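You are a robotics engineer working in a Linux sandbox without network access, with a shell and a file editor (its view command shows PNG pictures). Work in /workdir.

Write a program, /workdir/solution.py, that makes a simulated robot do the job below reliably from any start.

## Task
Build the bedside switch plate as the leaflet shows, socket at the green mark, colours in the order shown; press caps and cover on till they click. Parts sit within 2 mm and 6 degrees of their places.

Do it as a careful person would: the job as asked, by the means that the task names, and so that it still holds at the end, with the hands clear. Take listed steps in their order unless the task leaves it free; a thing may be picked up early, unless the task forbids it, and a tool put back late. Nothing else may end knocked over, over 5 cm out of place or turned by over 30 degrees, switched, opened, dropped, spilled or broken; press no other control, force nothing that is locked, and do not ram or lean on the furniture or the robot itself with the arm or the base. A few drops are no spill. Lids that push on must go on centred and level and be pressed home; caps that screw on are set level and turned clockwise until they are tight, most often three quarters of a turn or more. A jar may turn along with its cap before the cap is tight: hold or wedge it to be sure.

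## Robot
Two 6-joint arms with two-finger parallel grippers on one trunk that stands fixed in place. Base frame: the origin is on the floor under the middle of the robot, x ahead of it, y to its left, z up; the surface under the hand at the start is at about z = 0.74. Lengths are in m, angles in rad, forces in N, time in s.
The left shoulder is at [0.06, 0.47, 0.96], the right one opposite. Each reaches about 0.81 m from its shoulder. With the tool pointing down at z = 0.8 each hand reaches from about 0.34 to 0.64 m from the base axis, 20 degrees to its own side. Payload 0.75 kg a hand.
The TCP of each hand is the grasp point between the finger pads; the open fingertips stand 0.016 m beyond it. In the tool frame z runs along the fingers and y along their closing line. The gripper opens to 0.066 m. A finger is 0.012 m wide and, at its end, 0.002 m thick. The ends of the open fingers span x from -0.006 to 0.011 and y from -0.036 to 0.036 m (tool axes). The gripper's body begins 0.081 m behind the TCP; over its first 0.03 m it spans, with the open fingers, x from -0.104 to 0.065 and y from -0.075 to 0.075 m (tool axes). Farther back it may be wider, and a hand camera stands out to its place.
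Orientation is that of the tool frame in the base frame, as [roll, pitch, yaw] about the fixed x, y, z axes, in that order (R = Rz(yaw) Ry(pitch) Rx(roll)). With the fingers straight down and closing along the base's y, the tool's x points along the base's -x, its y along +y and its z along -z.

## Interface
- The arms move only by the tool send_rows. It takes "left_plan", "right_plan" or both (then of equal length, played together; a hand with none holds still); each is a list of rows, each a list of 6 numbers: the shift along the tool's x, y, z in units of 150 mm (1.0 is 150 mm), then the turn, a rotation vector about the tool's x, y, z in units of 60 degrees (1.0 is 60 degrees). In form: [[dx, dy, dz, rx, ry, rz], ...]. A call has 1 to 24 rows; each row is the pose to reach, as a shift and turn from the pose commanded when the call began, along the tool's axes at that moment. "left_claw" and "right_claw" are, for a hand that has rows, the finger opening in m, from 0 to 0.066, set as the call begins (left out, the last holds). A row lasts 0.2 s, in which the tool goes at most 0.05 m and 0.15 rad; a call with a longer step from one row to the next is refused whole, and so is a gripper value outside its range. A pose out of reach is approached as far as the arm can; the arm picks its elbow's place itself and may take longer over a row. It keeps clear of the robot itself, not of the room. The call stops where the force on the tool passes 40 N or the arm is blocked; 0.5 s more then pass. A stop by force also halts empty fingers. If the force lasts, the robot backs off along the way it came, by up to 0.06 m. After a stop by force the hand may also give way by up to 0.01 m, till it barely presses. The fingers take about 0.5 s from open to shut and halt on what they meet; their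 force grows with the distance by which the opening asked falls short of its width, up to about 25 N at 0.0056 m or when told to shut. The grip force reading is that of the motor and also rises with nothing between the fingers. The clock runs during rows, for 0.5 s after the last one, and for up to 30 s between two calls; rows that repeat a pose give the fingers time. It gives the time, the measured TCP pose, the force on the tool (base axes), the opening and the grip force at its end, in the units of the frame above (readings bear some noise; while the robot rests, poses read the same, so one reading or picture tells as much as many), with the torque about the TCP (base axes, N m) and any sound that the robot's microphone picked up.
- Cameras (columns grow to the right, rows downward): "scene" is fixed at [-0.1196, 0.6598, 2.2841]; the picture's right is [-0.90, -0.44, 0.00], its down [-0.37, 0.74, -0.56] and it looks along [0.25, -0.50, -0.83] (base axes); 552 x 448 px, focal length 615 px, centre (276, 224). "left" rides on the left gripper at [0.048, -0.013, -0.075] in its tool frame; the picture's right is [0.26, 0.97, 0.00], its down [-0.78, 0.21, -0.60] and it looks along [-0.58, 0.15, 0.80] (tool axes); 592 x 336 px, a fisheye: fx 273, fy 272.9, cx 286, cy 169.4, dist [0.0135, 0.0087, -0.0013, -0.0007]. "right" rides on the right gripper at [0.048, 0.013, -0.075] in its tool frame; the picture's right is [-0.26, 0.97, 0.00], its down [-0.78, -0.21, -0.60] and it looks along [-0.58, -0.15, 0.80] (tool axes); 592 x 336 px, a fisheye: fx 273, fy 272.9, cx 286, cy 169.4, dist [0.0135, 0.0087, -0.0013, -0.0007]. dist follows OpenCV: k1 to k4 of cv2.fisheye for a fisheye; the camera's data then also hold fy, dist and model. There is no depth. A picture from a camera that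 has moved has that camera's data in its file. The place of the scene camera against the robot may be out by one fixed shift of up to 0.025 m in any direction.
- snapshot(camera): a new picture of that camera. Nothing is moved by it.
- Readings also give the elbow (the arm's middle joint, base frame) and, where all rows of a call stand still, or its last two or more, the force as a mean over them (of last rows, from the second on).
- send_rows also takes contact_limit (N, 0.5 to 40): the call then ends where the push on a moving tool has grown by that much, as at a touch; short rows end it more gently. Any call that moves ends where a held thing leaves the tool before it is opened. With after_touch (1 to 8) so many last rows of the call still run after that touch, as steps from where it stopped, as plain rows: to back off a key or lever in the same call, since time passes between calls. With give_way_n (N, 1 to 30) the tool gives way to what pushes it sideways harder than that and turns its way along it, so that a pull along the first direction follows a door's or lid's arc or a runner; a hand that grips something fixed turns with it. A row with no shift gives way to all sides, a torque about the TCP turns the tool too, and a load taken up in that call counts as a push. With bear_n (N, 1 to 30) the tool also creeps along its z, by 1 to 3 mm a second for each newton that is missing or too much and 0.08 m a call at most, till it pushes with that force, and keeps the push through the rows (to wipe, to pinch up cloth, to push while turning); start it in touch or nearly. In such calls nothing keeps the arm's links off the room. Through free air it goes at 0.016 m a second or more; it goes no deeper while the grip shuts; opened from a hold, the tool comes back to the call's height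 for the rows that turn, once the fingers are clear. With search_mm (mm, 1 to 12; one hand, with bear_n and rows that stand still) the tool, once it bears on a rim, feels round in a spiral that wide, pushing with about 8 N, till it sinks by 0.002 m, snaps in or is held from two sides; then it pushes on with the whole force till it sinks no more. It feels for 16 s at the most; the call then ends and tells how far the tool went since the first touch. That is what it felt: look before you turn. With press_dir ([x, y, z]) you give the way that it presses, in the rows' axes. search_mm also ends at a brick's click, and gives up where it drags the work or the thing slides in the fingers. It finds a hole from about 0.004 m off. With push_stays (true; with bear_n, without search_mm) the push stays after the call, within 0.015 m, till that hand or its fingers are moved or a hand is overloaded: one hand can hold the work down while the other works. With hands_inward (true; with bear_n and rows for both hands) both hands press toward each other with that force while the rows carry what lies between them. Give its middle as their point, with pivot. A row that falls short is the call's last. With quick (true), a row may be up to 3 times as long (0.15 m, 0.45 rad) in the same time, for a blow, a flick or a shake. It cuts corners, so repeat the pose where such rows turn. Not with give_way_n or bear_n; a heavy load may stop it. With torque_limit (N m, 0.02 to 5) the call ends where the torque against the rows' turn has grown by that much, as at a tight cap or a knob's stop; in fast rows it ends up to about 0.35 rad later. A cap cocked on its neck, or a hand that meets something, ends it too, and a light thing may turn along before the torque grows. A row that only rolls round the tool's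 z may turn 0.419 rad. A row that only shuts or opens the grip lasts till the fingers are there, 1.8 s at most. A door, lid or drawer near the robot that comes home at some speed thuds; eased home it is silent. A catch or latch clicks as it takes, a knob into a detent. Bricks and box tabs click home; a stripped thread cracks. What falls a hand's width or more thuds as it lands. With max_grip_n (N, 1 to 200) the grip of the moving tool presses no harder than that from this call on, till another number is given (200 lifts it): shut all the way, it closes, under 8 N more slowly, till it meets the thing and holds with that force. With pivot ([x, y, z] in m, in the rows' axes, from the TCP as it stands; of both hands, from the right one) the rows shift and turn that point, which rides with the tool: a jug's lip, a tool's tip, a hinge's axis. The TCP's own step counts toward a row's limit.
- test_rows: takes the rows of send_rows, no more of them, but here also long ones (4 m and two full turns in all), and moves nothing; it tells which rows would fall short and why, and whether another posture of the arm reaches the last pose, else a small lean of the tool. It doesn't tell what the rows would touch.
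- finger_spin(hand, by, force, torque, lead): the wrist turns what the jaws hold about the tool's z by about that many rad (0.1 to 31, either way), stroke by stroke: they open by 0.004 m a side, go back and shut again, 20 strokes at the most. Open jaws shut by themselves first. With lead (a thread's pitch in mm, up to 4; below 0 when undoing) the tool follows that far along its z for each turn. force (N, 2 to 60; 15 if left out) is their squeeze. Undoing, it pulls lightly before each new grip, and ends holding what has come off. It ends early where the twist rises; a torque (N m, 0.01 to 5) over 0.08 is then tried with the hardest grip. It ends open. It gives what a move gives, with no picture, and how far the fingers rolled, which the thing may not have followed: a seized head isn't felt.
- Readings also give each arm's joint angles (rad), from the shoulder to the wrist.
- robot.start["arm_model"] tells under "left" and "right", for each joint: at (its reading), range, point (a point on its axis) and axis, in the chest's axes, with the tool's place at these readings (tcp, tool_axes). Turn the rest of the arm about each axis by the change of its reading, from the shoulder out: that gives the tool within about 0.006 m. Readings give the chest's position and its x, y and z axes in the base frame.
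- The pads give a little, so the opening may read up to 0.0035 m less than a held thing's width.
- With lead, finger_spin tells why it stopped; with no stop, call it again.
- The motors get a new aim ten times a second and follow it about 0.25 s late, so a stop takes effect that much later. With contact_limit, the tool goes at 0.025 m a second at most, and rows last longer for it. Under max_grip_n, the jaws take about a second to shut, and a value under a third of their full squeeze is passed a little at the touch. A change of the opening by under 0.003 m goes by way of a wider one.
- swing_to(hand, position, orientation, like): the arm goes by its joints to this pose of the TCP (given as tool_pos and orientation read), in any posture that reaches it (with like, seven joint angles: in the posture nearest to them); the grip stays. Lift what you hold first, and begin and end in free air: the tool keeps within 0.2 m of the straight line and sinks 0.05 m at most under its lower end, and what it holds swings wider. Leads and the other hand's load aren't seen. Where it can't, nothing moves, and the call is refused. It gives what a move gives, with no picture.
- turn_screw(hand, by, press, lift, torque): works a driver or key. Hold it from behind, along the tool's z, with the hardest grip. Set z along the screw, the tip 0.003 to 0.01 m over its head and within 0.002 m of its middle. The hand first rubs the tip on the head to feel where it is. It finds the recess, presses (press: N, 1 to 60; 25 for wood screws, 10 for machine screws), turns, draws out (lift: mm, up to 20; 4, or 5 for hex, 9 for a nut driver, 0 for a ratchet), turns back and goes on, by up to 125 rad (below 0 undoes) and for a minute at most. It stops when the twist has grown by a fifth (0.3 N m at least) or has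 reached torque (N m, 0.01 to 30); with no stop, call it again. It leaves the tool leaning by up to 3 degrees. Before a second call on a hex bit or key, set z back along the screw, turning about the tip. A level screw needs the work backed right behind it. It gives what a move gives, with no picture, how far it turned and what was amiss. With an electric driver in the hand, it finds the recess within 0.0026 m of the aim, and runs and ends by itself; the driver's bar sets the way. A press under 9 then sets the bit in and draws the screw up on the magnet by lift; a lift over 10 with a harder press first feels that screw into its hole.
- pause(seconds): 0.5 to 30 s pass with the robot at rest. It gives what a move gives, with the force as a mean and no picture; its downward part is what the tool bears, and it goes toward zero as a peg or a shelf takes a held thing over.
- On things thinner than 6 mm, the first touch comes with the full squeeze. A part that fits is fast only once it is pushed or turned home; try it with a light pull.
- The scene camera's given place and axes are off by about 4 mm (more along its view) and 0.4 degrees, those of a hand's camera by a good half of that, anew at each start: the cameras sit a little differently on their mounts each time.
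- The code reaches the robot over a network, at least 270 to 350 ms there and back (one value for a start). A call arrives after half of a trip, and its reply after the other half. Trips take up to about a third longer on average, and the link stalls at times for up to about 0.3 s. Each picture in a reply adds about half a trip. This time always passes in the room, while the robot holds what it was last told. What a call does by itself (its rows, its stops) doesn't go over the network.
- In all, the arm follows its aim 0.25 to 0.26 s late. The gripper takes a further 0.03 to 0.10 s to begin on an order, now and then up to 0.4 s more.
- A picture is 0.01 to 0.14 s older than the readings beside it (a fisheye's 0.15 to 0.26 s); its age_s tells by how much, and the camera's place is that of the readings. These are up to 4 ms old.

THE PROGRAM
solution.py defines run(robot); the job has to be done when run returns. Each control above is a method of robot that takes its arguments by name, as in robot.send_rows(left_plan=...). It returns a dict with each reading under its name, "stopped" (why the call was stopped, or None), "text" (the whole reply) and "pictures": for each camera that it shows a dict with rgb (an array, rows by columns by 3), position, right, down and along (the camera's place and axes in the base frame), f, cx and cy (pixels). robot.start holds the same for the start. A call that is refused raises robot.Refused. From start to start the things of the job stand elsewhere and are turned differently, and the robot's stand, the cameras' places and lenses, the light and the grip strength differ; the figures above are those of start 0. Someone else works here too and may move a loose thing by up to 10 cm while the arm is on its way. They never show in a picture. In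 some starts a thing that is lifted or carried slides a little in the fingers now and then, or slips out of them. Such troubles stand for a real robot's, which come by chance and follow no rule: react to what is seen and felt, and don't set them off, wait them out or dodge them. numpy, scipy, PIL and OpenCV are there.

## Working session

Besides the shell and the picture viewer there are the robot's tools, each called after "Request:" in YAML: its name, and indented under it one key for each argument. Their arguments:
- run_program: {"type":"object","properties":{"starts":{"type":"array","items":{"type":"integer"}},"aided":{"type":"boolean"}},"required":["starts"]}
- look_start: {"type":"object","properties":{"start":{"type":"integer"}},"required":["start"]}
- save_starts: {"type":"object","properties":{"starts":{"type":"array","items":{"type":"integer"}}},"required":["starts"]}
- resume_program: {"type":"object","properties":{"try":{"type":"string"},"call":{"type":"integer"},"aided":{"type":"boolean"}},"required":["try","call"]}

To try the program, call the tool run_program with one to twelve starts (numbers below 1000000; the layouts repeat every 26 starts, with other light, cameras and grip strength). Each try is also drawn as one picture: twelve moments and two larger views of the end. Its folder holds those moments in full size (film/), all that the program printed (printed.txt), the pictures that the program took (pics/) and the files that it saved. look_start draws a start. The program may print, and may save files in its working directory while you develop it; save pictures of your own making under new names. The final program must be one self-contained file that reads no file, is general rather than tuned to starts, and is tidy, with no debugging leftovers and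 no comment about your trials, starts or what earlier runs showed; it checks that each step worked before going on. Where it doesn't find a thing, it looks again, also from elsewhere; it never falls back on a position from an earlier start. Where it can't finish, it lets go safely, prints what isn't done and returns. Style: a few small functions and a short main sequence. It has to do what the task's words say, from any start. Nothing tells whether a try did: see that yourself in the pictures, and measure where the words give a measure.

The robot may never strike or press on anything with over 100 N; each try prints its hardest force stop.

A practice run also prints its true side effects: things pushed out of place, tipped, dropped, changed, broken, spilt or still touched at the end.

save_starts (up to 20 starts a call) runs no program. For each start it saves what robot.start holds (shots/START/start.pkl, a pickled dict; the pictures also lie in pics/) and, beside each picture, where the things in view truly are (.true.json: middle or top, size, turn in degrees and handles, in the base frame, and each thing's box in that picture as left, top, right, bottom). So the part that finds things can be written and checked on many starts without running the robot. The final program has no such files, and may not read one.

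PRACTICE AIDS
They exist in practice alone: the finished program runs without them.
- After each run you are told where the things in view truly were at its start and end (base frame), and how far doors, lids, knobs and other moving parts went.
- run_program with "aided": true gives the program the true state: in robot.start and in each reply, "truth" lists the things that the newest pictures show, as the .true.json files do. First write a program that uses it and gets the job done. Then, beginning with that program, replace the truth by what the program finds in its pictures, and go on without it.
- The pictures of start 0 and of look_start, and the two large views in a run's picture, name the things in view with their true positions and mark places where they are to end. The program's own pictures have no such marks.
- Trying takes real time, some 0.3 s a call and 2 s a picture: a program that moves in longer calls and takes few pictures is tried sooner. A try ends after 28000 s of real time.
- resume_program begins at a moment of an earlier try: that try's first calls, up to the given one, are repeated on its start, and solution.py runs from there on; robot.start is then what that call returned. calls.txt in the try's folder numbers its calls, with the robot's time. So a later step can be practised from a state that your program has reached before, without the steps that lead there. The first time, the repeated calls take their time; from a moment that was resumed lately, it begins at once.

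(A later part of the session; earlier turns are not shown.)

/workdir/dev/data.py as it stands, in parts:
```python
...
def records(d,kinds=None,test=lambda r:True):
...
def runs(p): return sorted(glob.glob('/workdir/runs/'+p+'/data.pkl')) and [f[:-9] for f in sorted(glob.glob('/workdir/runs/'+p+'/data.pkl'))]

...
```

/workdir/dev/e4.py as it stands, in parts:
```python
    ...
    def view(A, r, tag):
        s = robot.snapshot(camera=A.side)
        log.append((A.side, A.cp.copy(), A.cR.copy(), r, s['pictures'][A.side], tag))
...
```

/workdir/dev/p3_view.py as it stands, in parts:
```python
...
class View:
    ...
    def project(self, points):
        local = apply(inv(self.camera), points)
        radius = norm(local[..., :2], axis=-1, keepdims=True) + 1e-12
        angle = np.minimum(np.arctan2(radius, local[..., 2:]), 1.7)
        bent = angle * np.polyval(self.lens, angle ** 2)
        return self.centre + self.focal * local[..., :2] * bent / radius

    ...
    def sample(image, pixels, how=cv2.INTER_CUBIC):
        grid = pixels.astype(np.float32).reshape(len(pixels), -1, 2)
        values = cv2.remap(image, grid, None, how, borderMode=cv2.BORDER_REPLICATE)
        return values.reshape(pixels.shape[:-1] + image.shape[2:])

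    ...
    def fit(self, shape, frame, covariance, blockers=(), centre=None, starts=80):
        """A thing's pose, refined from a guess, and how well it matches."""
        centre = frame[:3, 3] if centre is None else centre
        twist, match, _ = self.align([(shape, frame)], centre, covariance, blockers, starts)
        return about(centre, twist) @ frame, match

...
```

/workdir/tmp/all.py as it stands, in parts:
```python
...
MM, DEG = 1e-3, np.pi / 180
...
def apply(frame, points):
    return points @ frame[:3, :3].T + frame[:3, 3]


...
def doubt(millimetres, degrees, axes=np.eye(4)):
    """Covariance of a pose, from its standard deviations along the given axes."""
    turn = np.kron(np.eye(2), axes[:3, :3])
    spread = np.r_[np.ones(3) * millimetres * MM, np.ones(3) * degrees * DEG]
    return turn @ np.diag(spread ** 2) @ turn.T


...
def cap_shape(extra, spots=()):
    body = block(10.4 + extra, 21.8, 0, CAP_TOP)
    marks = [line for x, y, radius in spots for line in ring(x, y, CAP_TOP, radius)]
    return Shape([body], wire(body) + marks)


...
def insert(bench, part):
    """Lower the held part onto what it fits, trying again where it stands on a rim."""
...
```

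```bash
cd /workdir && cat dev/p4_arm.py dev/p5_find.py; cat dev/build.sh dev/ed.py
```

```text
# ---------------------------------------------------------------- the arms

JOINTS = [0, 1, 3, 4, 5, 6]                      # the third reading is no joint
STRETCHED = 0.35                                 # the elbow is never straighter than this
TIPS = shift(2.7, 0, 16.6)                       # between the fingertips, from the TCP
LEAD = np.array([[-2.5, -38, -13, -3, -4, -4],    # how far a joint's aim has to be ahead of it,
                 [2.5, -2, 2, 3, 4, 4]]) / 1000  # going down and going up


def grip(x, y, z, yaw=0.0, lean=0.0):
    """The tool's pose with its fingertips at a point (mm), coming from above."""
    return shift(x, y, z) @ spin(yaw) @ pose(turn=(np.pi, 0, 0)) @ pose(turn=(0, -lean, 0)) @ inv(TIPS)


def hand_points(opening):
    """Points on the outside of the hand, in tool axes: fingers, rail, cameras and wrist."""
    reach = opening / 2
    rims = [(-2, 7.5, reach + 3, 16), (-5, 9, reach + 7, 6), (-15, 15, reach + 18, -20), (-27, 27, reach + 40, -45),
            (-30, 30, 75, -81), (45, 65, 28, -62), (-104, -65, 25, -81), (-104, 45, 35, -130), (-40, 40, 40, -200)]
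    return np.array([(x, y, z) for back, front, wide, z in rims
                     for x in np.linspace(back, front, 2 + int(front - back) // 30) for y in (-wide, wide)]) * MM


class Chain:
    """An arm's kinematics."""

    def __init__(self, model, chest):
        self.zero, self.limits, pivots, axes = (np.array(model[key])[JOINTS]
                                                for key in ("at", "range", "point", "axis"))
        self.pivots, self.axes = pivots + chest, axes / norm(axes, axis=1, keepdims=True)
        self.home = placed(np.add(model["tcp"], chest), model["tool_axes"])

    def forward(self, joints):
        """The tool's pose and its Jacobian."""
        link, pivots, axes = np.eye(4), [], []
        turns = Rotation.from_rotvec(self.axes * (joints - self.zero)[:, None]).as_matrix()
        for pivot, axis, turn in zip(self.pivots, self.axes, turns):
            pivots.append(apply(link, pivot))
            axes.append(link[:3, :3] @ axis)
            link[:3, 3], link[:3, :3] = apply(link, pivot - turn @ pivot), link[:3, :3] @ turn
        tool = link @ self.home
        return tool, np.hstack([np.cross(axes, tool[:3, 3] - pivots), axes]).T

    def solve(self, target, joints):
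        """Joint angles near the given ones for a pose, or None."""
        weights = np.repeat([1, 0.2], 3)
        for _ in range(30):
            tool, jacobian = self.forward(joints)
            miss, slope = gap(tool, target) * weights, jacobian.T * weights
            if norm(miss) < 2e-6:
                inside = np.abs(joints - self.limits.mean(1)) < np.ptp(self.limits, axis=1) / 2 - 0.005
                return joints if inside.all() else None
            joints = joints + np.linalg.solve(slope @ slope.T + 0.3 * (miss @ miss) * np.eye(6), slope @ miss)
            joints[2] = max(joints[2], STRETCHED)
        return None


class Arm:
    """An arm that makes up for its joints' friction and for the errors of its readings."""

    def __init__(self, robot, side):
        self.robot, self.side = robot, side
        self.chain = Chain(robot.start["arm_model"][side], robot.start["chest position"])
        self.error = np.zeros(9)                 # of the six joints and of the shoulder's place
        self.spread = np.diag([0.04, 0.015, 0.015, 0.04, 0.04, 0.03, 0.02, 0.01, 0.006]) ** 2
        self.lead = LEAD.copy()
        self.mounts, self.mount, self.aim = [], None, None
        self.load, self.held = None, None        # the part in hand, and its pose from the tool
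        self.popped = False                      # whether something was heard to come loose
        self.read(robot.start)

    def read(self, reply):
        self.reply, self.opening = reply, reply[f"{self.side}_opening"]
        self.clicked = "snap" in reply["text"]
        self.popped |= "pop" in reply["text"]
        turn = Rotation.from_euler("xyz", reply[f"{self.side}_orientation"])
        self.reading = pose(reply[f"{self.side}_tool_pos"], turn.as_rotvec())
        coarse = np.array(reply[f"{self.side}_joint angles"])[JOINTS]
        exact = self.chain.solve(self.reading, coarse)
        self.joints = coarse if exact is None else exact

    @property
    def tool(self):
        return pose(self.error[6:]) @ self.chain.forward(self.joints + self.error[:6])[0]

    def joints_for(self, target, near=None):
        near = self.joints * (1, 1, 1, 0, 1, 0) if near is None else near
        joints = self.chain.solve(pose(-self.error[6:]) @ target, near + self.error[:6])
        return None if joints is None else joints - self.error[:6]

    def slack(self, *targets):
        """How far the joints keep from the ends of their ways at these poses; 0 out of reach."""
        least = np.inf
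        for target in targets:
            joints = self.joints_for(target)
            if joints is None:
                return 0
            least = min(least, joints[2] - STRETCHED, 2 * joints[4] - 0.4, 5 * np.abs(self.chain.limits.T - joints).min())
        return least

    def drawn_in(self, target):
        """The pose, brought as far toward the shoulder as the arm needs."""
        inward = np.r_[(self.chain.pivots[1] - target[:3, 3])[:2], 0, 0, 0, 0]
        nearer = (nudged(target, inward * share) for share in np.arange(0, 0.2, 0.01))
        return next((at for at in nearer if self.slack(at) > 0.05), target)

    def route(self, start, end):
        """Poses on a straight line, turned so that the wrist's joints move evenly; none out of reach."""
        first, last = self.joints_for(start, self.joints), self.joints_for(end)
        if first is None or last is None:
            return []
        count = int(max(norm(gap(start, end)[:3]) / 0.028, np.abs(last - first).max() / 0.11)) + 2
        way = []
        for joints, place in zip(np.linspace(first, last, count) + self.error[:6],
                                 np.linspace(start[:3, 3], end[:3, 3], count) - self.error[6:]):
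            for _ in range(5):
                tool, jacobian = self.chain.forward(joints)
                joints[:3] += np.linalg.solve(jacobian[:3, :3], place - tool[:3, 3]).clip(-0.3, 0.3)
                joints[2] = max(joints[2], STRETCHED + 0.03)
            way.append(pose(self.error[6:]) @ tool)
        return way

    def anchor(self):
        """Make the commanded pose a known one; for free air only."""
        aim = self.chain.forward(self.joints + self.lead.mean(0))[0]
        self.read(self.robot.swing_to(
            hand=self.side, position=aim[:3, 3].tolist(), like=list(self.reply[f"{self.side}_joint angles"]),
            orientation=Rotation.from_matrix(aim[:3, :3]).as_euler("xyz").tolist()))
        self.aim = aim

    def send(self, aims, opening=None):
        """Command these poses in turn; raises Trouble where the robot stops short."""
        ways = zip([self.aim] + aims, aims)
        aims = [aim for start, end in ways for aim in between(start, end, 0.048, 0.145)]
        for first in range(0, len(aims), 24):
            batch = aims[first:first + 24]
            rows = [gap(np.eye(4), inv(self.aim) @ aim) / np.repeat([0.15, 60 * DEG], 3) for aim in batch]
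            order = {f"{self.side}_plan": np.array(rows).tolist()}
            if opening is not None and not first:
                order[f"{self.side}_claw"] = opening
            self.read(self.robot.send_rows(**order))
            self.aim = batch[-1]
            if self.reply["stopped"] or "out of reach" in self.reply["text"]:
                self.aim = self.reading
                raise Trouble(f"the {self.side} arm stopped: {self.reply['stopped'] or 'out of reach'}")

    def fingers(self, millimetres):
        self.send([self.aim] * 3, millimetres * MM)

    def move(self, *targets, step=0.03, opening=None, free=True):
        """Go straight through the poses, each joint led by what its friction takes."""
        joints, aims, sense = self.joints, [], np.zeros(6)
        ways = zip((self.tool,) + targets, targets)
        way = [at for start, end in ways for at in between(start, end, step, 4 * step)]
        last = gap(way[-1], ([self.tool] + way)[-2])
        if norm(last[:3]) > 0.006:
            way[-1:] = [nudged(way[-1], last * rest) for rest in (0.4, 0.1, 0)]
        for target in way:
            ahead = self.joints_for(target, joints)
            if ahead is None:
                raise Trouble(f"out of the {self.side} arm's reach")
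            sense = np.clip(sense + (ahead - joints) / 0.001, -1, 1)
            joints = ahead
            lead = self.lead.mean(0) + sense * (self.lead[1] - self.lead[0]) / 2
            aims.append(self.chain.forward(joints + lead)[0])
        self.send(aims + aims[-1:], None if opening is None else opening * MM)
        if free:
            self.lead += [sense == -1, sense == 1] * np.clip(0.6 * (joints - self.joints), -0.008, 0.008)

    def look(self, landmarks=(), blockers=()):
        """A new view; the landmarks in it correct the arm's idea of where it is."""
        reply = self.robot.snapshot(camera=self.side)
        picture = reply["pictures"][self.side]
        self.popped |= "pop" in reply["text"]
        told = inv(self.reading) @ placed(picture["position"], [picture[key] for key in ("right", "down", "along")])
        view = View(picture, told)
        if self.opening > 0.035 and len(self.mounts) < 12:
            fingers, match = view.fit(fingers_shape(self.opening), np.eye(4),
                                      doubt((1.2, 1.2, 3), 0.15, told), centre=told[:3, 3])
            if match > 0.6:
                self.mounts.append(gap(told, inv(fingers) @ told))
        self.mount = nudged(told, np.median(self.mounts or [np.zeros(6)], axis=0))
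        view.camera = self.tool @ self.mount
        view.mask_fingers(self.tool, self.opening)
        if landmarks:
            self.calibrate(view, landmarks, blockers)
        return view

    def calibrate(self, view, landmarks, blockers=(), seen=None):
        """One step of a Kalman filter on the errors of the readings.

        With seen, the first landmark is taken to appear at that pose.
        """
        self.spread += np.diag(np.repeat([0.001, 0.002, 0.0004], 3)) ** 2
        effect = np.hstack([self.chain.forward(self.joints + self.error[:6])[1], np.eye(6, 3)])
        link, tool = self.spread @ effect.T, self.tool
        if seen is None:
            twist, match, information = view.align(landmarks, tool[:3, 3], effect @ link, blockers)
            noise = 20 * inv(information + np.eye(6)) + doubt(0.3, 0.1)
        else:
            twist, match, noise = -gap(tool, landmarks[0][1] @ inv(seen) @ tool), 1, doubt(5, 1.5)
        if match > 0.45:
            self.error -= link @ np.linalg.solve(effect @ link, twist)
            self.spread -= link @ inv(effect @ link + noise) @ link.T
            self.spread = (self.spread + self.spread.T) / 2
            view.camera = self.tool @ self.mount
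        return match


# ---------------------------------------------------------------- finding things

def likeness(view, part, frame):
    """How much the hue, shade and symbol at a pose are the part's, from 0 to 1."""
    middle = np.array([0, 0, part.shape.height / 2])
    inside = view.colours(apply(frame, middle + 0.8 * (part.shape.points - middle)))
    if part.shape is FRAME or len(inside) < 20:
        return 1
    least_glare = np.argsort(inside.min(1))[len(inside) // 6:len(inside) // 3]
    body = inside[least_glare].mean(0)
    shade = body.max()
    hue = np.abs(body / shade - part.tint).max() * min(1, shade / 0.4)
    faults = [hue / 0.42, (shade - 0.17) / 0.27] if part.dark else [hue / 0.29, (0.3 - shade) / 0.19]
    if part.symbol:
        spots = view.colours(apply(frame, np.array([(x * MM, y * MM, part.shape.height) for x, y in part.symbol])))
        faults += list(1 - np.abs(np.log(spots.sum(1) / body.sum())) / 0.8)
    return np.exp(-np.sum(np.clip(faults, 0, None) ** 4))


def judge(views, part, frame):
    """How much better the part matches at a place than beside it in the nearest views, and its pose."""
    points = apply(frame, part.shape.points)
    views = [view for view in views if view.shows(points).mean() > (0.5 if part.plate else 0.75)]
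    views, scores = sorted(views, key=lambda view: norm(gap(view.camera, frame)[:3]))[:4], []
    narrow, wide = doubt((1.3, 1.3, 0.7), (0.3, 0.3, 1)), doubt((2.5, 2.5, 0.7), (0.3, 0.3, 4))
    for view in views:
        fitted, match = view.fit(part.shape, frame, narrow if scores else wide, starts=30)
        frame = frame if scores else fitted
        scores.append(match * likeness(view, part, fitted))
        if scores[0] < 0.1:
            break
    score = sum(scores) / max(1.5, len(scores) + 0.2)
    if score < 0.38:
        return 0, frame
    clutter = [view.fit(part.shape, frame @ shift(x, y), narrow, starts=10)[1]
               for view in views[:2] for x, y in ((22, 0), (-22, 0), (0, 22), (0, -22))]
    return score - 0.7 * np.mean(clutter), frame


def sightings(views, part):
    """Where the views show a thing like the part: scores and poses."""
    guesses = []
    for view in views:
        for guess in view.candidates(part.shape, TABLE_Z + part.plate * REST_TOP * MM, 4 if part.plate else 20):
            if not any(norm(gap(guess, other) * (1, 1, 1, 0, 0, 0.015)) < 0.004 for other in guesses):
                guesses.append(guess)
    return [found for found in (judge(views, part, guess) for guess in guesses) if found[0] > 0.19]


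def clearance(points, things):
    """How far the points keep from the things, each taken as a block down to the table."""
    least = np.full(points.shape[:-1], np.inf)
    for shape, frame in things:
        local = apply(inv(frame), points)
        beside = (np.abs(local[..., :2]) - shape.half).max(-1)
        least = np.minimum(least, np.maximum(beside, local[..., 2] - shape.height))
    return least.min(-1)


def box_in(view):
    """The pose that fits the back box with its green mark best, and how well."""
    best = None, 0
    for seen in view.candidates(BOX, TABLE_Z, 4):
        for wide in (14, 5):
            fits = [view.fit(BOX, seen @ shift(x, y), doubt(0.7 * wide, 3), starts=150)
                    for x in (-wide, 0, wide) for y in (-wide, 0, wide)]
            seen, match = max(fits, key=lambda fit: fit[1] * (fit[0][2, 2] > np.cos(9 * DEG)))
        marks = view.colours(apply(seen, np.linspace(*GREEN_MARK.T, 9) * MM))
        if match > best[1] and any(green > 1.05 * max(red, blue) for red, green, blue in marks):
            best = seen, match
    return best


def find_box(arm, stations):
    """Where the arm sees the back box, and the view."""
    for station in stations:
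        arm.move(station, step=0.04, opening=66)
        view = arm.look()
        seen, match = box_in(view)
        if match > 0.65:
            return seen, view
    raise Trouble(f"the {arm.side} hand does not see the back box")


def find_sheet(views, box):
    """The leaflet that leans somewhere behind the box, as a list of obstacles."""
    best, most = [], 0.4
    for x in range(-160, 161, 16):
        guesses = [box @ shift(x, y) @ spin(yaw) @ pose(turn=(62 * DEG, 0, 0))
                   for y in range(90, 180, 17) for yaw in (-0.15, -0.05, 0.05, 0.15)]
        frame, _ = max((views[0].fit(SHEET, guess, doubt((7, 7, 0.5), (0.2, 0.4, 2.5)), [(BOX, box)])
                        for guess in guesses), key=lambda fit: fit[1])
        match = np.mean([view.fit(SHEET, frame, doubt((4, 4, 1), (0.2, 0.5, 1)), [(BOX, box)])[1] for view in views])
        if match > most:
            best, most = [(SHEET_WITH_MARGIN, frame)], match
    return best


#!/bin/bash
# build.sh final | build.sh NAME (dev main dev/NAME.py)
cd /workdir
cat dev/p[1-9]_*.py > tmp/all.py
if [ "$1" = final ]; then cp tmp/all.py solution.py; else cat tmp/all.py dev/rec.py dev/hooks.py dev/$1.py > solution.py; echo "run=recorded(run)" >> solution.py; fi
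python3 -m py_compile solution.py && wc -l solution.py
import re
def sub(f,*pairs):
    f='/workdir/dev/'+f;s=open(f).read()
    for a,b in zip(pairs[::2],pairs[1::2]):
        assert s.count(a)==1,(f,a,s.count(a))
        s=s.replace(a,b)
    open(f,'w').write(s)
def func(f,name,new):
    f='/workdir/dev/'+f;s=open(f).read()
    i=re.search(r'^def %s\('%name,s,re.M).start();k=s.index('\n',i)+1;m=re.search(r'^\S',s[k:],re.M)
    j=len(s) if m is None else k+m.start()
    open(f,'w').write(s[:i]+(new.strip('\n')+'\n\n\n' if new else '')+s[j:])
```

```bash
cd /workdir && cat dev/rec.py dev/hooks.py dev/m3.py dev/data.py; cat tmp/dry.py; cat tmp/s.py tmp/v.sh tmp/a2.py
```

```text
# ---- dev only: recorder
import pickle, traceback, time, os
U=np.r_[[1e3]*3,[57.3]*3]
def fmt(v,n=1): return '['+' '.join(f'{a:.{n}f}' for a in np.ravel(v))+']'
LOGL=[]
def log(*a):
    LOGL.append(f'{len(REC.calls):4d} '+' '.join(str(x) for x in a))
class Rec:
    def __init__(s,robot):
        s.robot=robot; s.start=robot.start; s.Refused=robot.Refused; s.calls=[]
    def __getattr__(s,name):
        def call(**kw):
            r=getattr(s.robot,name)(**kw)
            d=dict(r); d['pictures']={c:{k:v for k,v in p.items() if k!='rgb'} for c,p in (r.get('pictures') or {}).items()}
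            s.calls.append((name,kw,d))
            ex=[l for l in r['text'].split('\n') if l.strip() and not l.startswith(('left_','right_','chest','t:','stops so far','left joints allow','right joints allow'))]
            if name!='snapshot' and ex: log('TEXT',ex)
            return r
        return call
    def dump(s):
        pickle.dump((s.start,s.calls),open('log.pkl','wb')); open('dev.txt','w').write('\n'.join(LOGL)+'\n')
def recorded(main):
    def run(robot):
        global REC
        REC=Rec(robot)
        try: main(REC)
        except Exception as e: log(traceback.format_exc()); print('EXC',repr(e)[:150])
        if type(robot).__name__!='Offline': REC.dump()
    return run
def _wrap(cls,name,fn):
    orig=getattr(cls,name)
    setattr(cls,name,lambda s,*a,**k: fn(orig,s,*a,**k))
def _cal(o,s,view,lm,*a,**k):
    t=s.tool; m=o(s,view,lm,*a,**k); log('cal',s.side,'%.2f'%m,fmt(gap(t,s.tool)*U),fmt(s.error*1e3,0)); return m
_wrap(Arm,'calibrate',_cal)
def _move(o,s,*t,**k):
    r=o(s,*t,**k); log('move',s.side[0],fmt(t[-1][:3,3]*1e3),'miss',fmt(gap(t[-1],s.tool)*U),'F',fmt(s.reply[s.side+'_contact_force'],0),'o%.1f'%(s.opening*1e3)); return r
_wrap(Arm,'move',_move)
VIEWS=[]
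def _look(o,s,*a,**k):
    off=type(REC.robot).__name__=='Offline'
    if off: s.read(REC.robot.sync())
    v=o(s,*a,**k); v.n=REC.robot.i if off else len(REC.calls); v.side=s.side
    if off: VIEWS.append(v); del VIEWS[:-40]
    return v
_wrap(Arm,'look',_look)
def _align(o,s,things,centre,cov,blockers=(),*a,**k):
    r=o(s,things,centre,cov,blockers,*a,**k); M=about(centre,r[0])
    s.__dict__.setdefault('fits',[]).append(([(sh,M@f) for sh,f in things],list(blockers),s.camera,r[1],r[0])); del s.fits[:-3]; return r
_wrap(View,'align',_align)

def _fn(name,fn):
    orig=globals()[name]; globals()[name]=lambda *a,**k: fn(orig,*a,**k)
LAST={};DATA=[];FITS=[]
def _fit(o,s,shape,frame,*a,**k):
    r=o(s,shape,frame,*a,**k); FITS.append(r); return r
_wrap(View,'fit',_fit)
def _look2(o,s,*a,**k):
    v=o(s,*a,**k); FITS.clear()
    DATA.append(dict(kind='look',call=v.n,side=s.side,camera=v.camera,tool=s.tool,opening=s.opening,box=B.box,
        parts=[(p.pose,p.seated) for p in B.parts],error=s.error.copy())); return v
_wrap(Arm,'look',_look2)
def _after(name):
    def f(o,bench,*a,**k):
        arm=next((x for x in a if isinstance(x,Arm)),bench.right);part=next((x for x in a if isinstance(x,Part)),arm.load)
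        prior=part.pose;held=arm.held;n=len(DATA)
        try: return o(bench,*a,**k)
        finally:
          if len(DATA)>n and FITS:
            if name=='track': prior=arm.tool@held
            if name=='check_seated': prior=bench.box@part.seat
            r=max(FITS,key=lambda r:r[1]+(r[0] is part.pose))
            if name=='track': r=max(FITS[-3:],key=lambda f:f[1]-14*norm(gap(prior,f[0])[:3]))
            DATA[-1].update(kind=name,part=bench.parts.index(part),prior=prior,result=r,args=[x for x in a if np.isscalar(x)])
            log(name,'%.2f '%r[1]+fmt(gap(np.eye(4),inv(prior)@r[0])*U))
    return f
for n in ('locate','track','check_seated'): _fn(n,_after(n))
def _pick(o,b,part,arm,hold,width):
    log('PICK',part.name,arm.side,fmt(gap(np.eye(4),part.pose)*U,0),'z',fmt((part.pose@hold)[:3,2],3),width); return o(b,part,arm,hold,width)
_fn('pick',_pick)
def _survey(o,b,*a,**k):
    t=time.time(); n=len(DATA); r=o(b,*a,**k)
    for d in DATA[n:]: d.update(kind='survey',group=n)
    log('SURVEY','%.0fs'%(time.time()-t),'; '.join(p.name[:8]+fmt(gap(np.eye(4),p.pose)[[0,1,5]]*U[[0,1,5]],0) for p in b.parts if p.pose is not None and not p.seated)); return r
_fn('survey',_survey)
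def _tr(o,s,*a):
    log('TROUBLE',*a); o(s,*a)
_wrap(Trouble,'__init__',_tr)
def _bi(o,s,*a):
    global B
    B=s; o(s,*a)
_wrap(Bench,'__init__',_bi)
def _dump(o,s):
    o(s); pickle.dump(DATA,open('data.pkl','wb'))
_wrap(Rec,'dump',_dump)

def _rec(o,b):
    if b.busy.load:
        REC.pause(seconds=1.0);b.busy.read(REC.calls[-1][2])
        for c in ('left','right','scene'):
            REC.snapshot(camera=c);DATA.append(dict(kind='extra'))
    log('NOTE recover');return o(b)
_fn('recover',_rec)
def _po(o,b,part,*a):
    r=o(b,part,*a);log('NOTE','p',part.name[:3],int(r));return r
_fn('press_on',_po)
def _si(o,views,part,*a):
    r=o(views,part,*a);log('SIGHT',part.name,' '.join('%d'%(100*s)+fmt(gap(np.eye(4),f)[[0,1,5]]*U[[0,1,5]],0) for s,f in sorted(r,key=lambda r:-r[0])[:14]));return r
_fn('sightings',_si)
def _fs(o,views,box):
    r=o(views,box);log('SHEET',r and fmt(np.r_[(inv(box)@r[0][1])[:2,3]*1e3,yaw_of(inv(box)@r[0][1])/DEG],0));return r
_fn('find_sheet',_fs)
def _run(o,robot):
    o(robot);REC.snapshot(camera='scene') if type(REC.robot).__name__!='Offline' else 0
_fn('run',_run)
# from data import *: program globals + records(run, kinds) with .view, .truth (pose of the part in my frame), .part
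import sys;sys.path.insert(0,'/workdir/dev')
from replay import *
G=load(os.environ.get('SRC','solution.py'));globals().update({k:v for k,v in G.items() if k not in('__name__','log')})
from types import SimpleNamespace as NS
def records(d,kinds=None,test=lambda r:True):
    D=pickle.load(open(d+'/data.pkl','rb'));st,calls=pickle.load(open(d+'/log.pkl','rb'))
    snaps=[c[2] for c in calls if c[0]=='snapshot']
    files=sorted((f for f in glob.glob(d+'/pics/*.png') if '/000_' not in f),key=lambda f:int(f.split('/')[-1].split('_')[0]))
    bx=[t['centre'][0]+.08 for r in [st]+snaps for t in r.get('truth') or [] if t['name']=='blue dispenser pump head']
    TB=pose((bx[0] if bx else .485,-.19,.74),(0,0,-np.pi/2))
    for i,(r,s,f) in enumerate(zip(D,snaps,files)):
        r=NS(**r);r.i=i;r.run=d.split('start')[-1]
        if r.kind=='extra' or kinds and r.kind not in kinds: continue
        P=leaflet()
        for p,(a,b) in zip(P,r.parts): p.pose,p.seated=a,b
        r.parts=P;r.part=P[r.part] if hasattr(r,'part') else None
        if not test(r): continue
        p=dict(s['pictures'][r.side]);p['rgb']=cv2.imread(f)[:,:,::-1];r.picture=p
        v=r.view=View(p,r.camera);v.mask_fingers(r.tool,r.opening);v.n=f'{r.run}:{r.call}'
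        M=np.eye(4) if r.box is None else r.box@inv(TB)
        r.all=[];tl={}
        for t in s.get('truth') or []:
            q=[q for q in P if q.name in t['name']]
            if q and 'yaw' in t: r.all.append((q[0].name,M@pose(t['centre'],(0,0,t['yaw']*DEG))@pose((0,0,-q[0].shape.height/2))));tl[id(r.all[-1][1])]=t.get('tilt')
        if r.part: r.truth=min([a for n,a in r.all if n==r.part.name],key=lambda a:norm(gap(a,r.prior)[:3]),default=None)
        if r.part: r.tilt=tl.get(id(r.truth))
        r.bench=Bench.__new__(Bench);r.bench.parts=P;r.bench.box=r.box;r.bench.fixed=[(BOX,r.box)]
        yield r
def runs(p): return sorted(glob.glob('/workdir/runs/'+p+'/data.pkl')) and [f[:-9] for f in sorted(glob.glob('/workdir/runs/'+p+'/data.pkl'))]

def holds(d):
    seqs=[];last=None
    for r in records(d,('track','locate')):
        if r.kind=='track':
            if last!='track': seqs.append([])
            seqs[-1].append(r)
        last=r.kind
    return seqs
# dry run with a kinematic stand-in and stubbed vision: finds crashes and reach problems
import sys;sys.path.insert(0,'dev')
from replay import *
import time
for s in sys.argv[1:]:
    G=load();globals().update({k:v for k,v in G.items() if k!='__name__'})
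    R=Offline.__new__(Offline);R.start=pickle.load(open(f'shots/{s}/start.pkl','rb'));R.log=[];R.i=0;R.fake=True;R.last=dict(R.start,stopped=None,text='');R.pics=dict(R.start['pictures']);R.aim={}
    T={}
    for f in glob.glob(f'shots/{s}/pics/*.true.json'):
        d=json.load(open(f));d=d if isinstance(d,list) else d.get('things',d)
        for t in d:
            if 'centre' in t: T[(t['name'],tuple(np.round(t['centre'],3)))]=t
    bx=[t['centre'][0]+.08 for t in T.values() if t['name']=='blue dispenser pump head'];box=pose((.535 if int(s) in (3,12) else .485,-.19,.74),(0,0,-np.pi/2))
    sh={0:(-15,144,-1),1:(56,114,-6),2:(-71,118,-1),3:(30,150,0),4:(46,107,8),5:(-113,139,1),6:(-17,106,-7),7:(22,146,3),8:(-31,107,2),9:(119,132,7),10:(70,105,-9),11:(25,116,-1),12:(-111,105,-1),13:(31,120,-2),14:(87,101,-7),15:(-39,130,-6),16:(73,113,-11),17:(85,130,7),18:(14,106,-4),19:(-14,131,-5)}[int(s)]
    G['find_sheet']=lambda *a:[(SHEET_WITH_MARGIN,box@shift(*sh[:2])@spin(sh[2]*DEG)@pose(turn=(62*DEG,0,0)))]
    G['sightings']=lambda v,p,*a,**k:[(.8,pose((*t['centre'][:2],.74+.012*p.plate),(0,0,t['yaw']*DEG))) for t in T.values() if p.name in t['name']]
    def fb(arm,st): arm.move(st[0],opening=66);return box,arm.look()
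    G['find_box']=fb;G['likeness']=lambda *a:1
    View.align=lambda s,*a,**k:(np.zeros(6),.8,np.eye(6)*1e7);View.candidates=lambda *a,**k:[];View.mask_fingers=lambda *a:0
    CL=[];W=[0];op=G['pick']
    def pk(b,part,arm,hold,width): W[0]=width;return op(b,part,arm,hold,width)
    G['pick']=pk
    def send(s,aims,opening=None):
        for a in aims:
            j=s.chain.solve(a,s.joints)
            if j is not None: CL.append((clearance(apply(s.chain.forward(j-s.lead.mean(0))[0],hand_points(s.opening*1e3)),[(SHEET,G['find_sheet']()[0][1])]),sum(p.seated for p in G['B'].parts)))
            if j is None: G['log']('NOTE aim unreachable',s.side,a[:3,3])
            else: s.joints=j
        s.joints=s.joints-s.lead.mean(0);s.aim=aims[-1];s.reply=dict(s.reply,text='heard: snap')
        s.clicked=True
        if opening is not None: s.opening=opening or (W[0]-1.2)*MM
    Arm.send=send;Arm.read=(lambda o:lambda s,r:None if getattr(s,'aim',None) is not None else o(s,r))(Arm.read)
    t0=time.time();G['run'](R);L=G['LOGL']
    print(s,'%ds'%(time.time()-t0),'cl%d@%d'%(min(CL)[0]*1e3,min(CL)[1]),sum(p.seated for p in G['B'].parts),' '.join(l.split(' [')[0].split()[-1][0]+'%d'%round(np.degrees(np.arccos(-float(l.split('] ')[-2].split()[-1])))) for l in L if ' PICK' in l),[l[5:] for l in L if 'TROUBLE' in l or 'NOTE a' in l][:4],flush=True)
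    if 'Traceback' in L[-1]: print('\n'.join(l for l in L[-1].split('During')[0].split('\n') if '^' not in l)[-700:])
    if os.environ.get('V'):
        i=[k for k,l in enumerate(L) if 'PICK '+os.environ['V'] in l][0]
        for l in [l for l in L[i:i+44] if ' cal ' not in l and 'locate' not in l and 'track' not in l]: print(l.split('miss')[0][4:])
        print(' '.join('%d'%(c*1e3) for c,n in CL if n==12)[:400])
# compact summary of runs: per pick one line
import sys,re,numpy as np
for d in sys.argv[1:]:
    print('==',d);line='';low=1
    for l in open(d+'/dev.txt'):
        m=re.match(r' *(\d+) (\w+) ?(.*)',l)
        if not m:
            if 'Error' in l: line+=' '+l.strip()[:150]
            continue
        n,k,r=m.groups()
        v=[np.array(x.split(),float) for x in re.findall(r'\[([-0-9. ]+)\]',r)]
        if k=='PICK':
            print(line);w=r.split(' [')[0].split();line=f'{n} {w[0][:5]}{w[1][:1].upper()} {w[-1][0]}{np.degrees(np.arccos(-v[1][2])):.0f}'
        elif k in('locate','track','check_seated') and v:
            q=float(r.split()[0]);big=np.abs(v[0][:3]).max()>(4 if k=='locate' else 1.9) or np.abs(v[0][3:]).max()>2.5
            line+=' '+k[0]+f'{q*100:.0f}'+(str(np.round(v[0]).astype(int).tolist()).replace(' ','') if big else '')
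        elif k=='TEXT': line+=' <'+re.sub(r"[\[\]']|heard: ",'',r)[:110]+'>'
        elif k=='TROUBLE': line+=' !!'+r[:80]
        elif k=='SURVEY': line+=f' SURVEY({len(v)})'
        elif k=='NOTE': line+=' {'+r[:150]+'}'
    print(line)
#!/bin/bash
sed -E 's/(cal [a-z]+ [0-9.]+ \[[^]]*\]).*/\1/; s/-?\b0\.0\b/0/g; s/\b0\././g' $1/dev.txt | grep -E '^ *[0-9]+ ' | grep -v "TEXT \['stops so far[^']*'\]" | cut -c1-${2:-200}
import sys;sys.path.insert(0,'dev')
from data import *
ims=[];sc=float(sys.argv[2]);crop=None if sys.argv[3]=='full' else (160,70,460,336)
for a in sys.argv[4:]:
    s,c=a.split(':');c=int(c)
    r=next(records(f'runs/{sys.argv[1]}_start{s}',None,lambda r:r.call>=c))
    ims.append(draw(r.view,[([(r.part.shape,r.result[0])],[])] if r.part else [],sc,crop,text=f'{r.view.n} {r.kind}',gamma=.5))
montage(ims,int(1500//ims[0].shape[1]))
```

```bash
cd /workdir && ls; ls runs 2>/dev/null | tail -20; cat tmp/t4.py; cat tmp/t5.py; cat tmp/a3.py
```

```text
__pycache__
dev
pics
runs
shots
solution.py
start0
tmp
015_start53
015_start55
015_start56
015_start57
015_start58
015_start60
015_start61
015_start62
015_start64
015_start66
015_start67
015_start71
016_start55
016_start56
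016_start58
016_start61
016_start62
016_start66
016_start67
016_start71
import sys;sys.path.insert(0,'dev')
from data import *
R=[r for d in runs('016*')+runs('014_start*')+runs('015_start57') for r in records(d,('track','locate'),lambda r:r.part.shape is COVER)]
def mk(h=4,wx=90.4,wy=23.5,ox=120,oy=44.7,lx=.5,ly=1,hs=0):
    L=outline(block(ox,oy,0,10))+outline(block(wx,wy,0,10))+outline(block(wx+lx,wy,0,h))[1::2]+outline(block(wx,wy+ly,0,hs))[::2]
    return Shape([block(119,10.4,4,10,0,y) for y in(-34.2,34.2)]+[block(119,9,hs,10,0,y) for y in(-35,35)]+[block(13.5,44,h,10,x) for x in(-105.5,105.5)],L,3.)
def sc(s): return np.mean([r.view.fit(s,r.result[0],doubt(1,.5),starts=20)[1] for r in R[::2]])
best=dict(h=4,wx=90.4,wy=23.5,ox=120,oy=44.7,lx=.5,ly=1,hs=0)
for it in range(2):
  for k,ds in dict(ly=(-.6,-.3,0,.3,.6),hs=(-.5,0,.5),wx=(-.5,0,.5),ox=(-.5,0,.5),wy=(-.1,0,.1),oy=(-.1,0,.1),lx=(-.5,0,.5)).items():
    v=[sc(mk(**{**best,k:best[k]+d})) for d in ds];best[k]+=ds[np.argmax(v)];print(k,round(best[k],2),fmt(v,3),end=' ')
print()
for s in (COVER,mk(**best),mk(**{**best,'wx':90,'lx':0,'ox':119.7})):
    E=[]
    for r in R:
        if r.truth is not None and r.kind=='track' and norm(gap(r.box,r.prior)[:2])<.01:
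            f,m=r.view.fit(s,r.result[0],doubt(1,.5));E.append(np.r_[(gap(inv(r.box)@r.truth,inv(r.box)@f)*U)[[0,1,2,5]],m])
    print(len(E),fmt(np.mean(E,0),2),fmt(np.std(E,0),2))
import sys;sys.path.insert(0,'dev')
import data
from data import *
class V:
    def __init__(s,*a):pass
    def mask_fingers(s,*a):pass
data.View=V;data.cv2=NS(imread=lambda f:np.zeros((1,1,3)))
S={}
for d in sum([runs(p) for p in sys.argv[1:]],[]):
    for s in holds(d):
        h0=inv(s[0].tool)@s[0].prior;r=s[min(3,len(s)-1)]
        if r.tilt is None: continue
        kin=np.degrees(np.arccos((r.tool@h0)[2,2]));dp=gap(h0,inv(r.tool)@r.result[0])[4]/DEG
        S.setdefault(r.part.name+('' if len(s)>2 else ' moved'),[]).append((r.tilt,abs(kin-r.tilt),dp))
        if abs(kin-r.tilt)>2.6: print(d[-11:],r.call,r.part.name[:6],len(s),'true',[q.tilt for q in s[:5]],'kin',fmt([np.degrees(np.arccos((q.tool@h0)[2,2])) for q in s[:5]],0),'dp%.0f'%dp)
for k,v in S.items(): v=np.array(v);print(k,len(v),'tilt',fmt(np.percentile(v[:,0],[50,90,100]),0),'kin err',fmt(np.percentile(v[:,1],[50,90,100])),'dp %.1f+-%.1f'%(v[:,2].mean(),v[:,2].std()))
import sys;sys.path.insert(0,'dev')
from data import *
# error (in box axes) of tracked poses over the box
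out={}
for d in runs(sys.argv[1]):
    row={}
    for r in records(d,['track'],lambda r:r.side=='right' and norm(gap(r.box@r.part.seat,r.prior)[:2])<.01):
        if r.truth is None: continue
        c=pose((0,0,r.part.shape.height/2));e=gap(inv(r.box)@r.truth@c,inv(r.box)@r.result[0]@c)*U
        row.setdefault(r.part.name,[]).append(e)
    print(d[-7:],' '.join(k[:2]+k.split()[1][0]+'%d'%len(a)+fmt(np.mean(a,0)[:2]*10,0)+'%.0f'%(10*norm(np.std(a,0)[:2])) for k,a in row.items()))
```

```bash
cd /workdir && cat > tmp/t6.py <<'EOF'
import sys;sys.path.insert(0,'dev')
from data import *
# rectified tops of caps from locate views (fit with the body edges only)
ims=[]
for name in ('red rocker','blue rocker','black rocker','white rocker','orange lens'):
    row=[]
    for d in runs('016*'):
        for r in records(d,('locate',),lambda r:r.part.name==name and r.side=='right' and r.args==[1.5]):
            f,m=r.view.fit(cap_shape(0),r.result[0],doubt((.6,.6,.5),.5))
            x,y=np.meshgrid(np.arange(-13,13,.2),np.arange(24,-24,-.2))
            P=apply(f,np.dstack([x,y,np.full_like(x,12)])*MM)
            im=r.view.sample(r.view.image,r.view.project(P))
            im=(255*(im.clip(0,255)/255)**.6).astype(np.uint8).copy()
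            cv2.drawMarker(im,(65,120),(0,255,0),0,6)
            row.append(im);break
    ims.append(np.hstack((row+[row[0]*0]*8)[:8]))
cv2.imwrite('tmp/a.png',np.vstack(ims[:4])[:,:,::-1])
EOF
python3 tmp/t6.py
```

```text
(no output)
```

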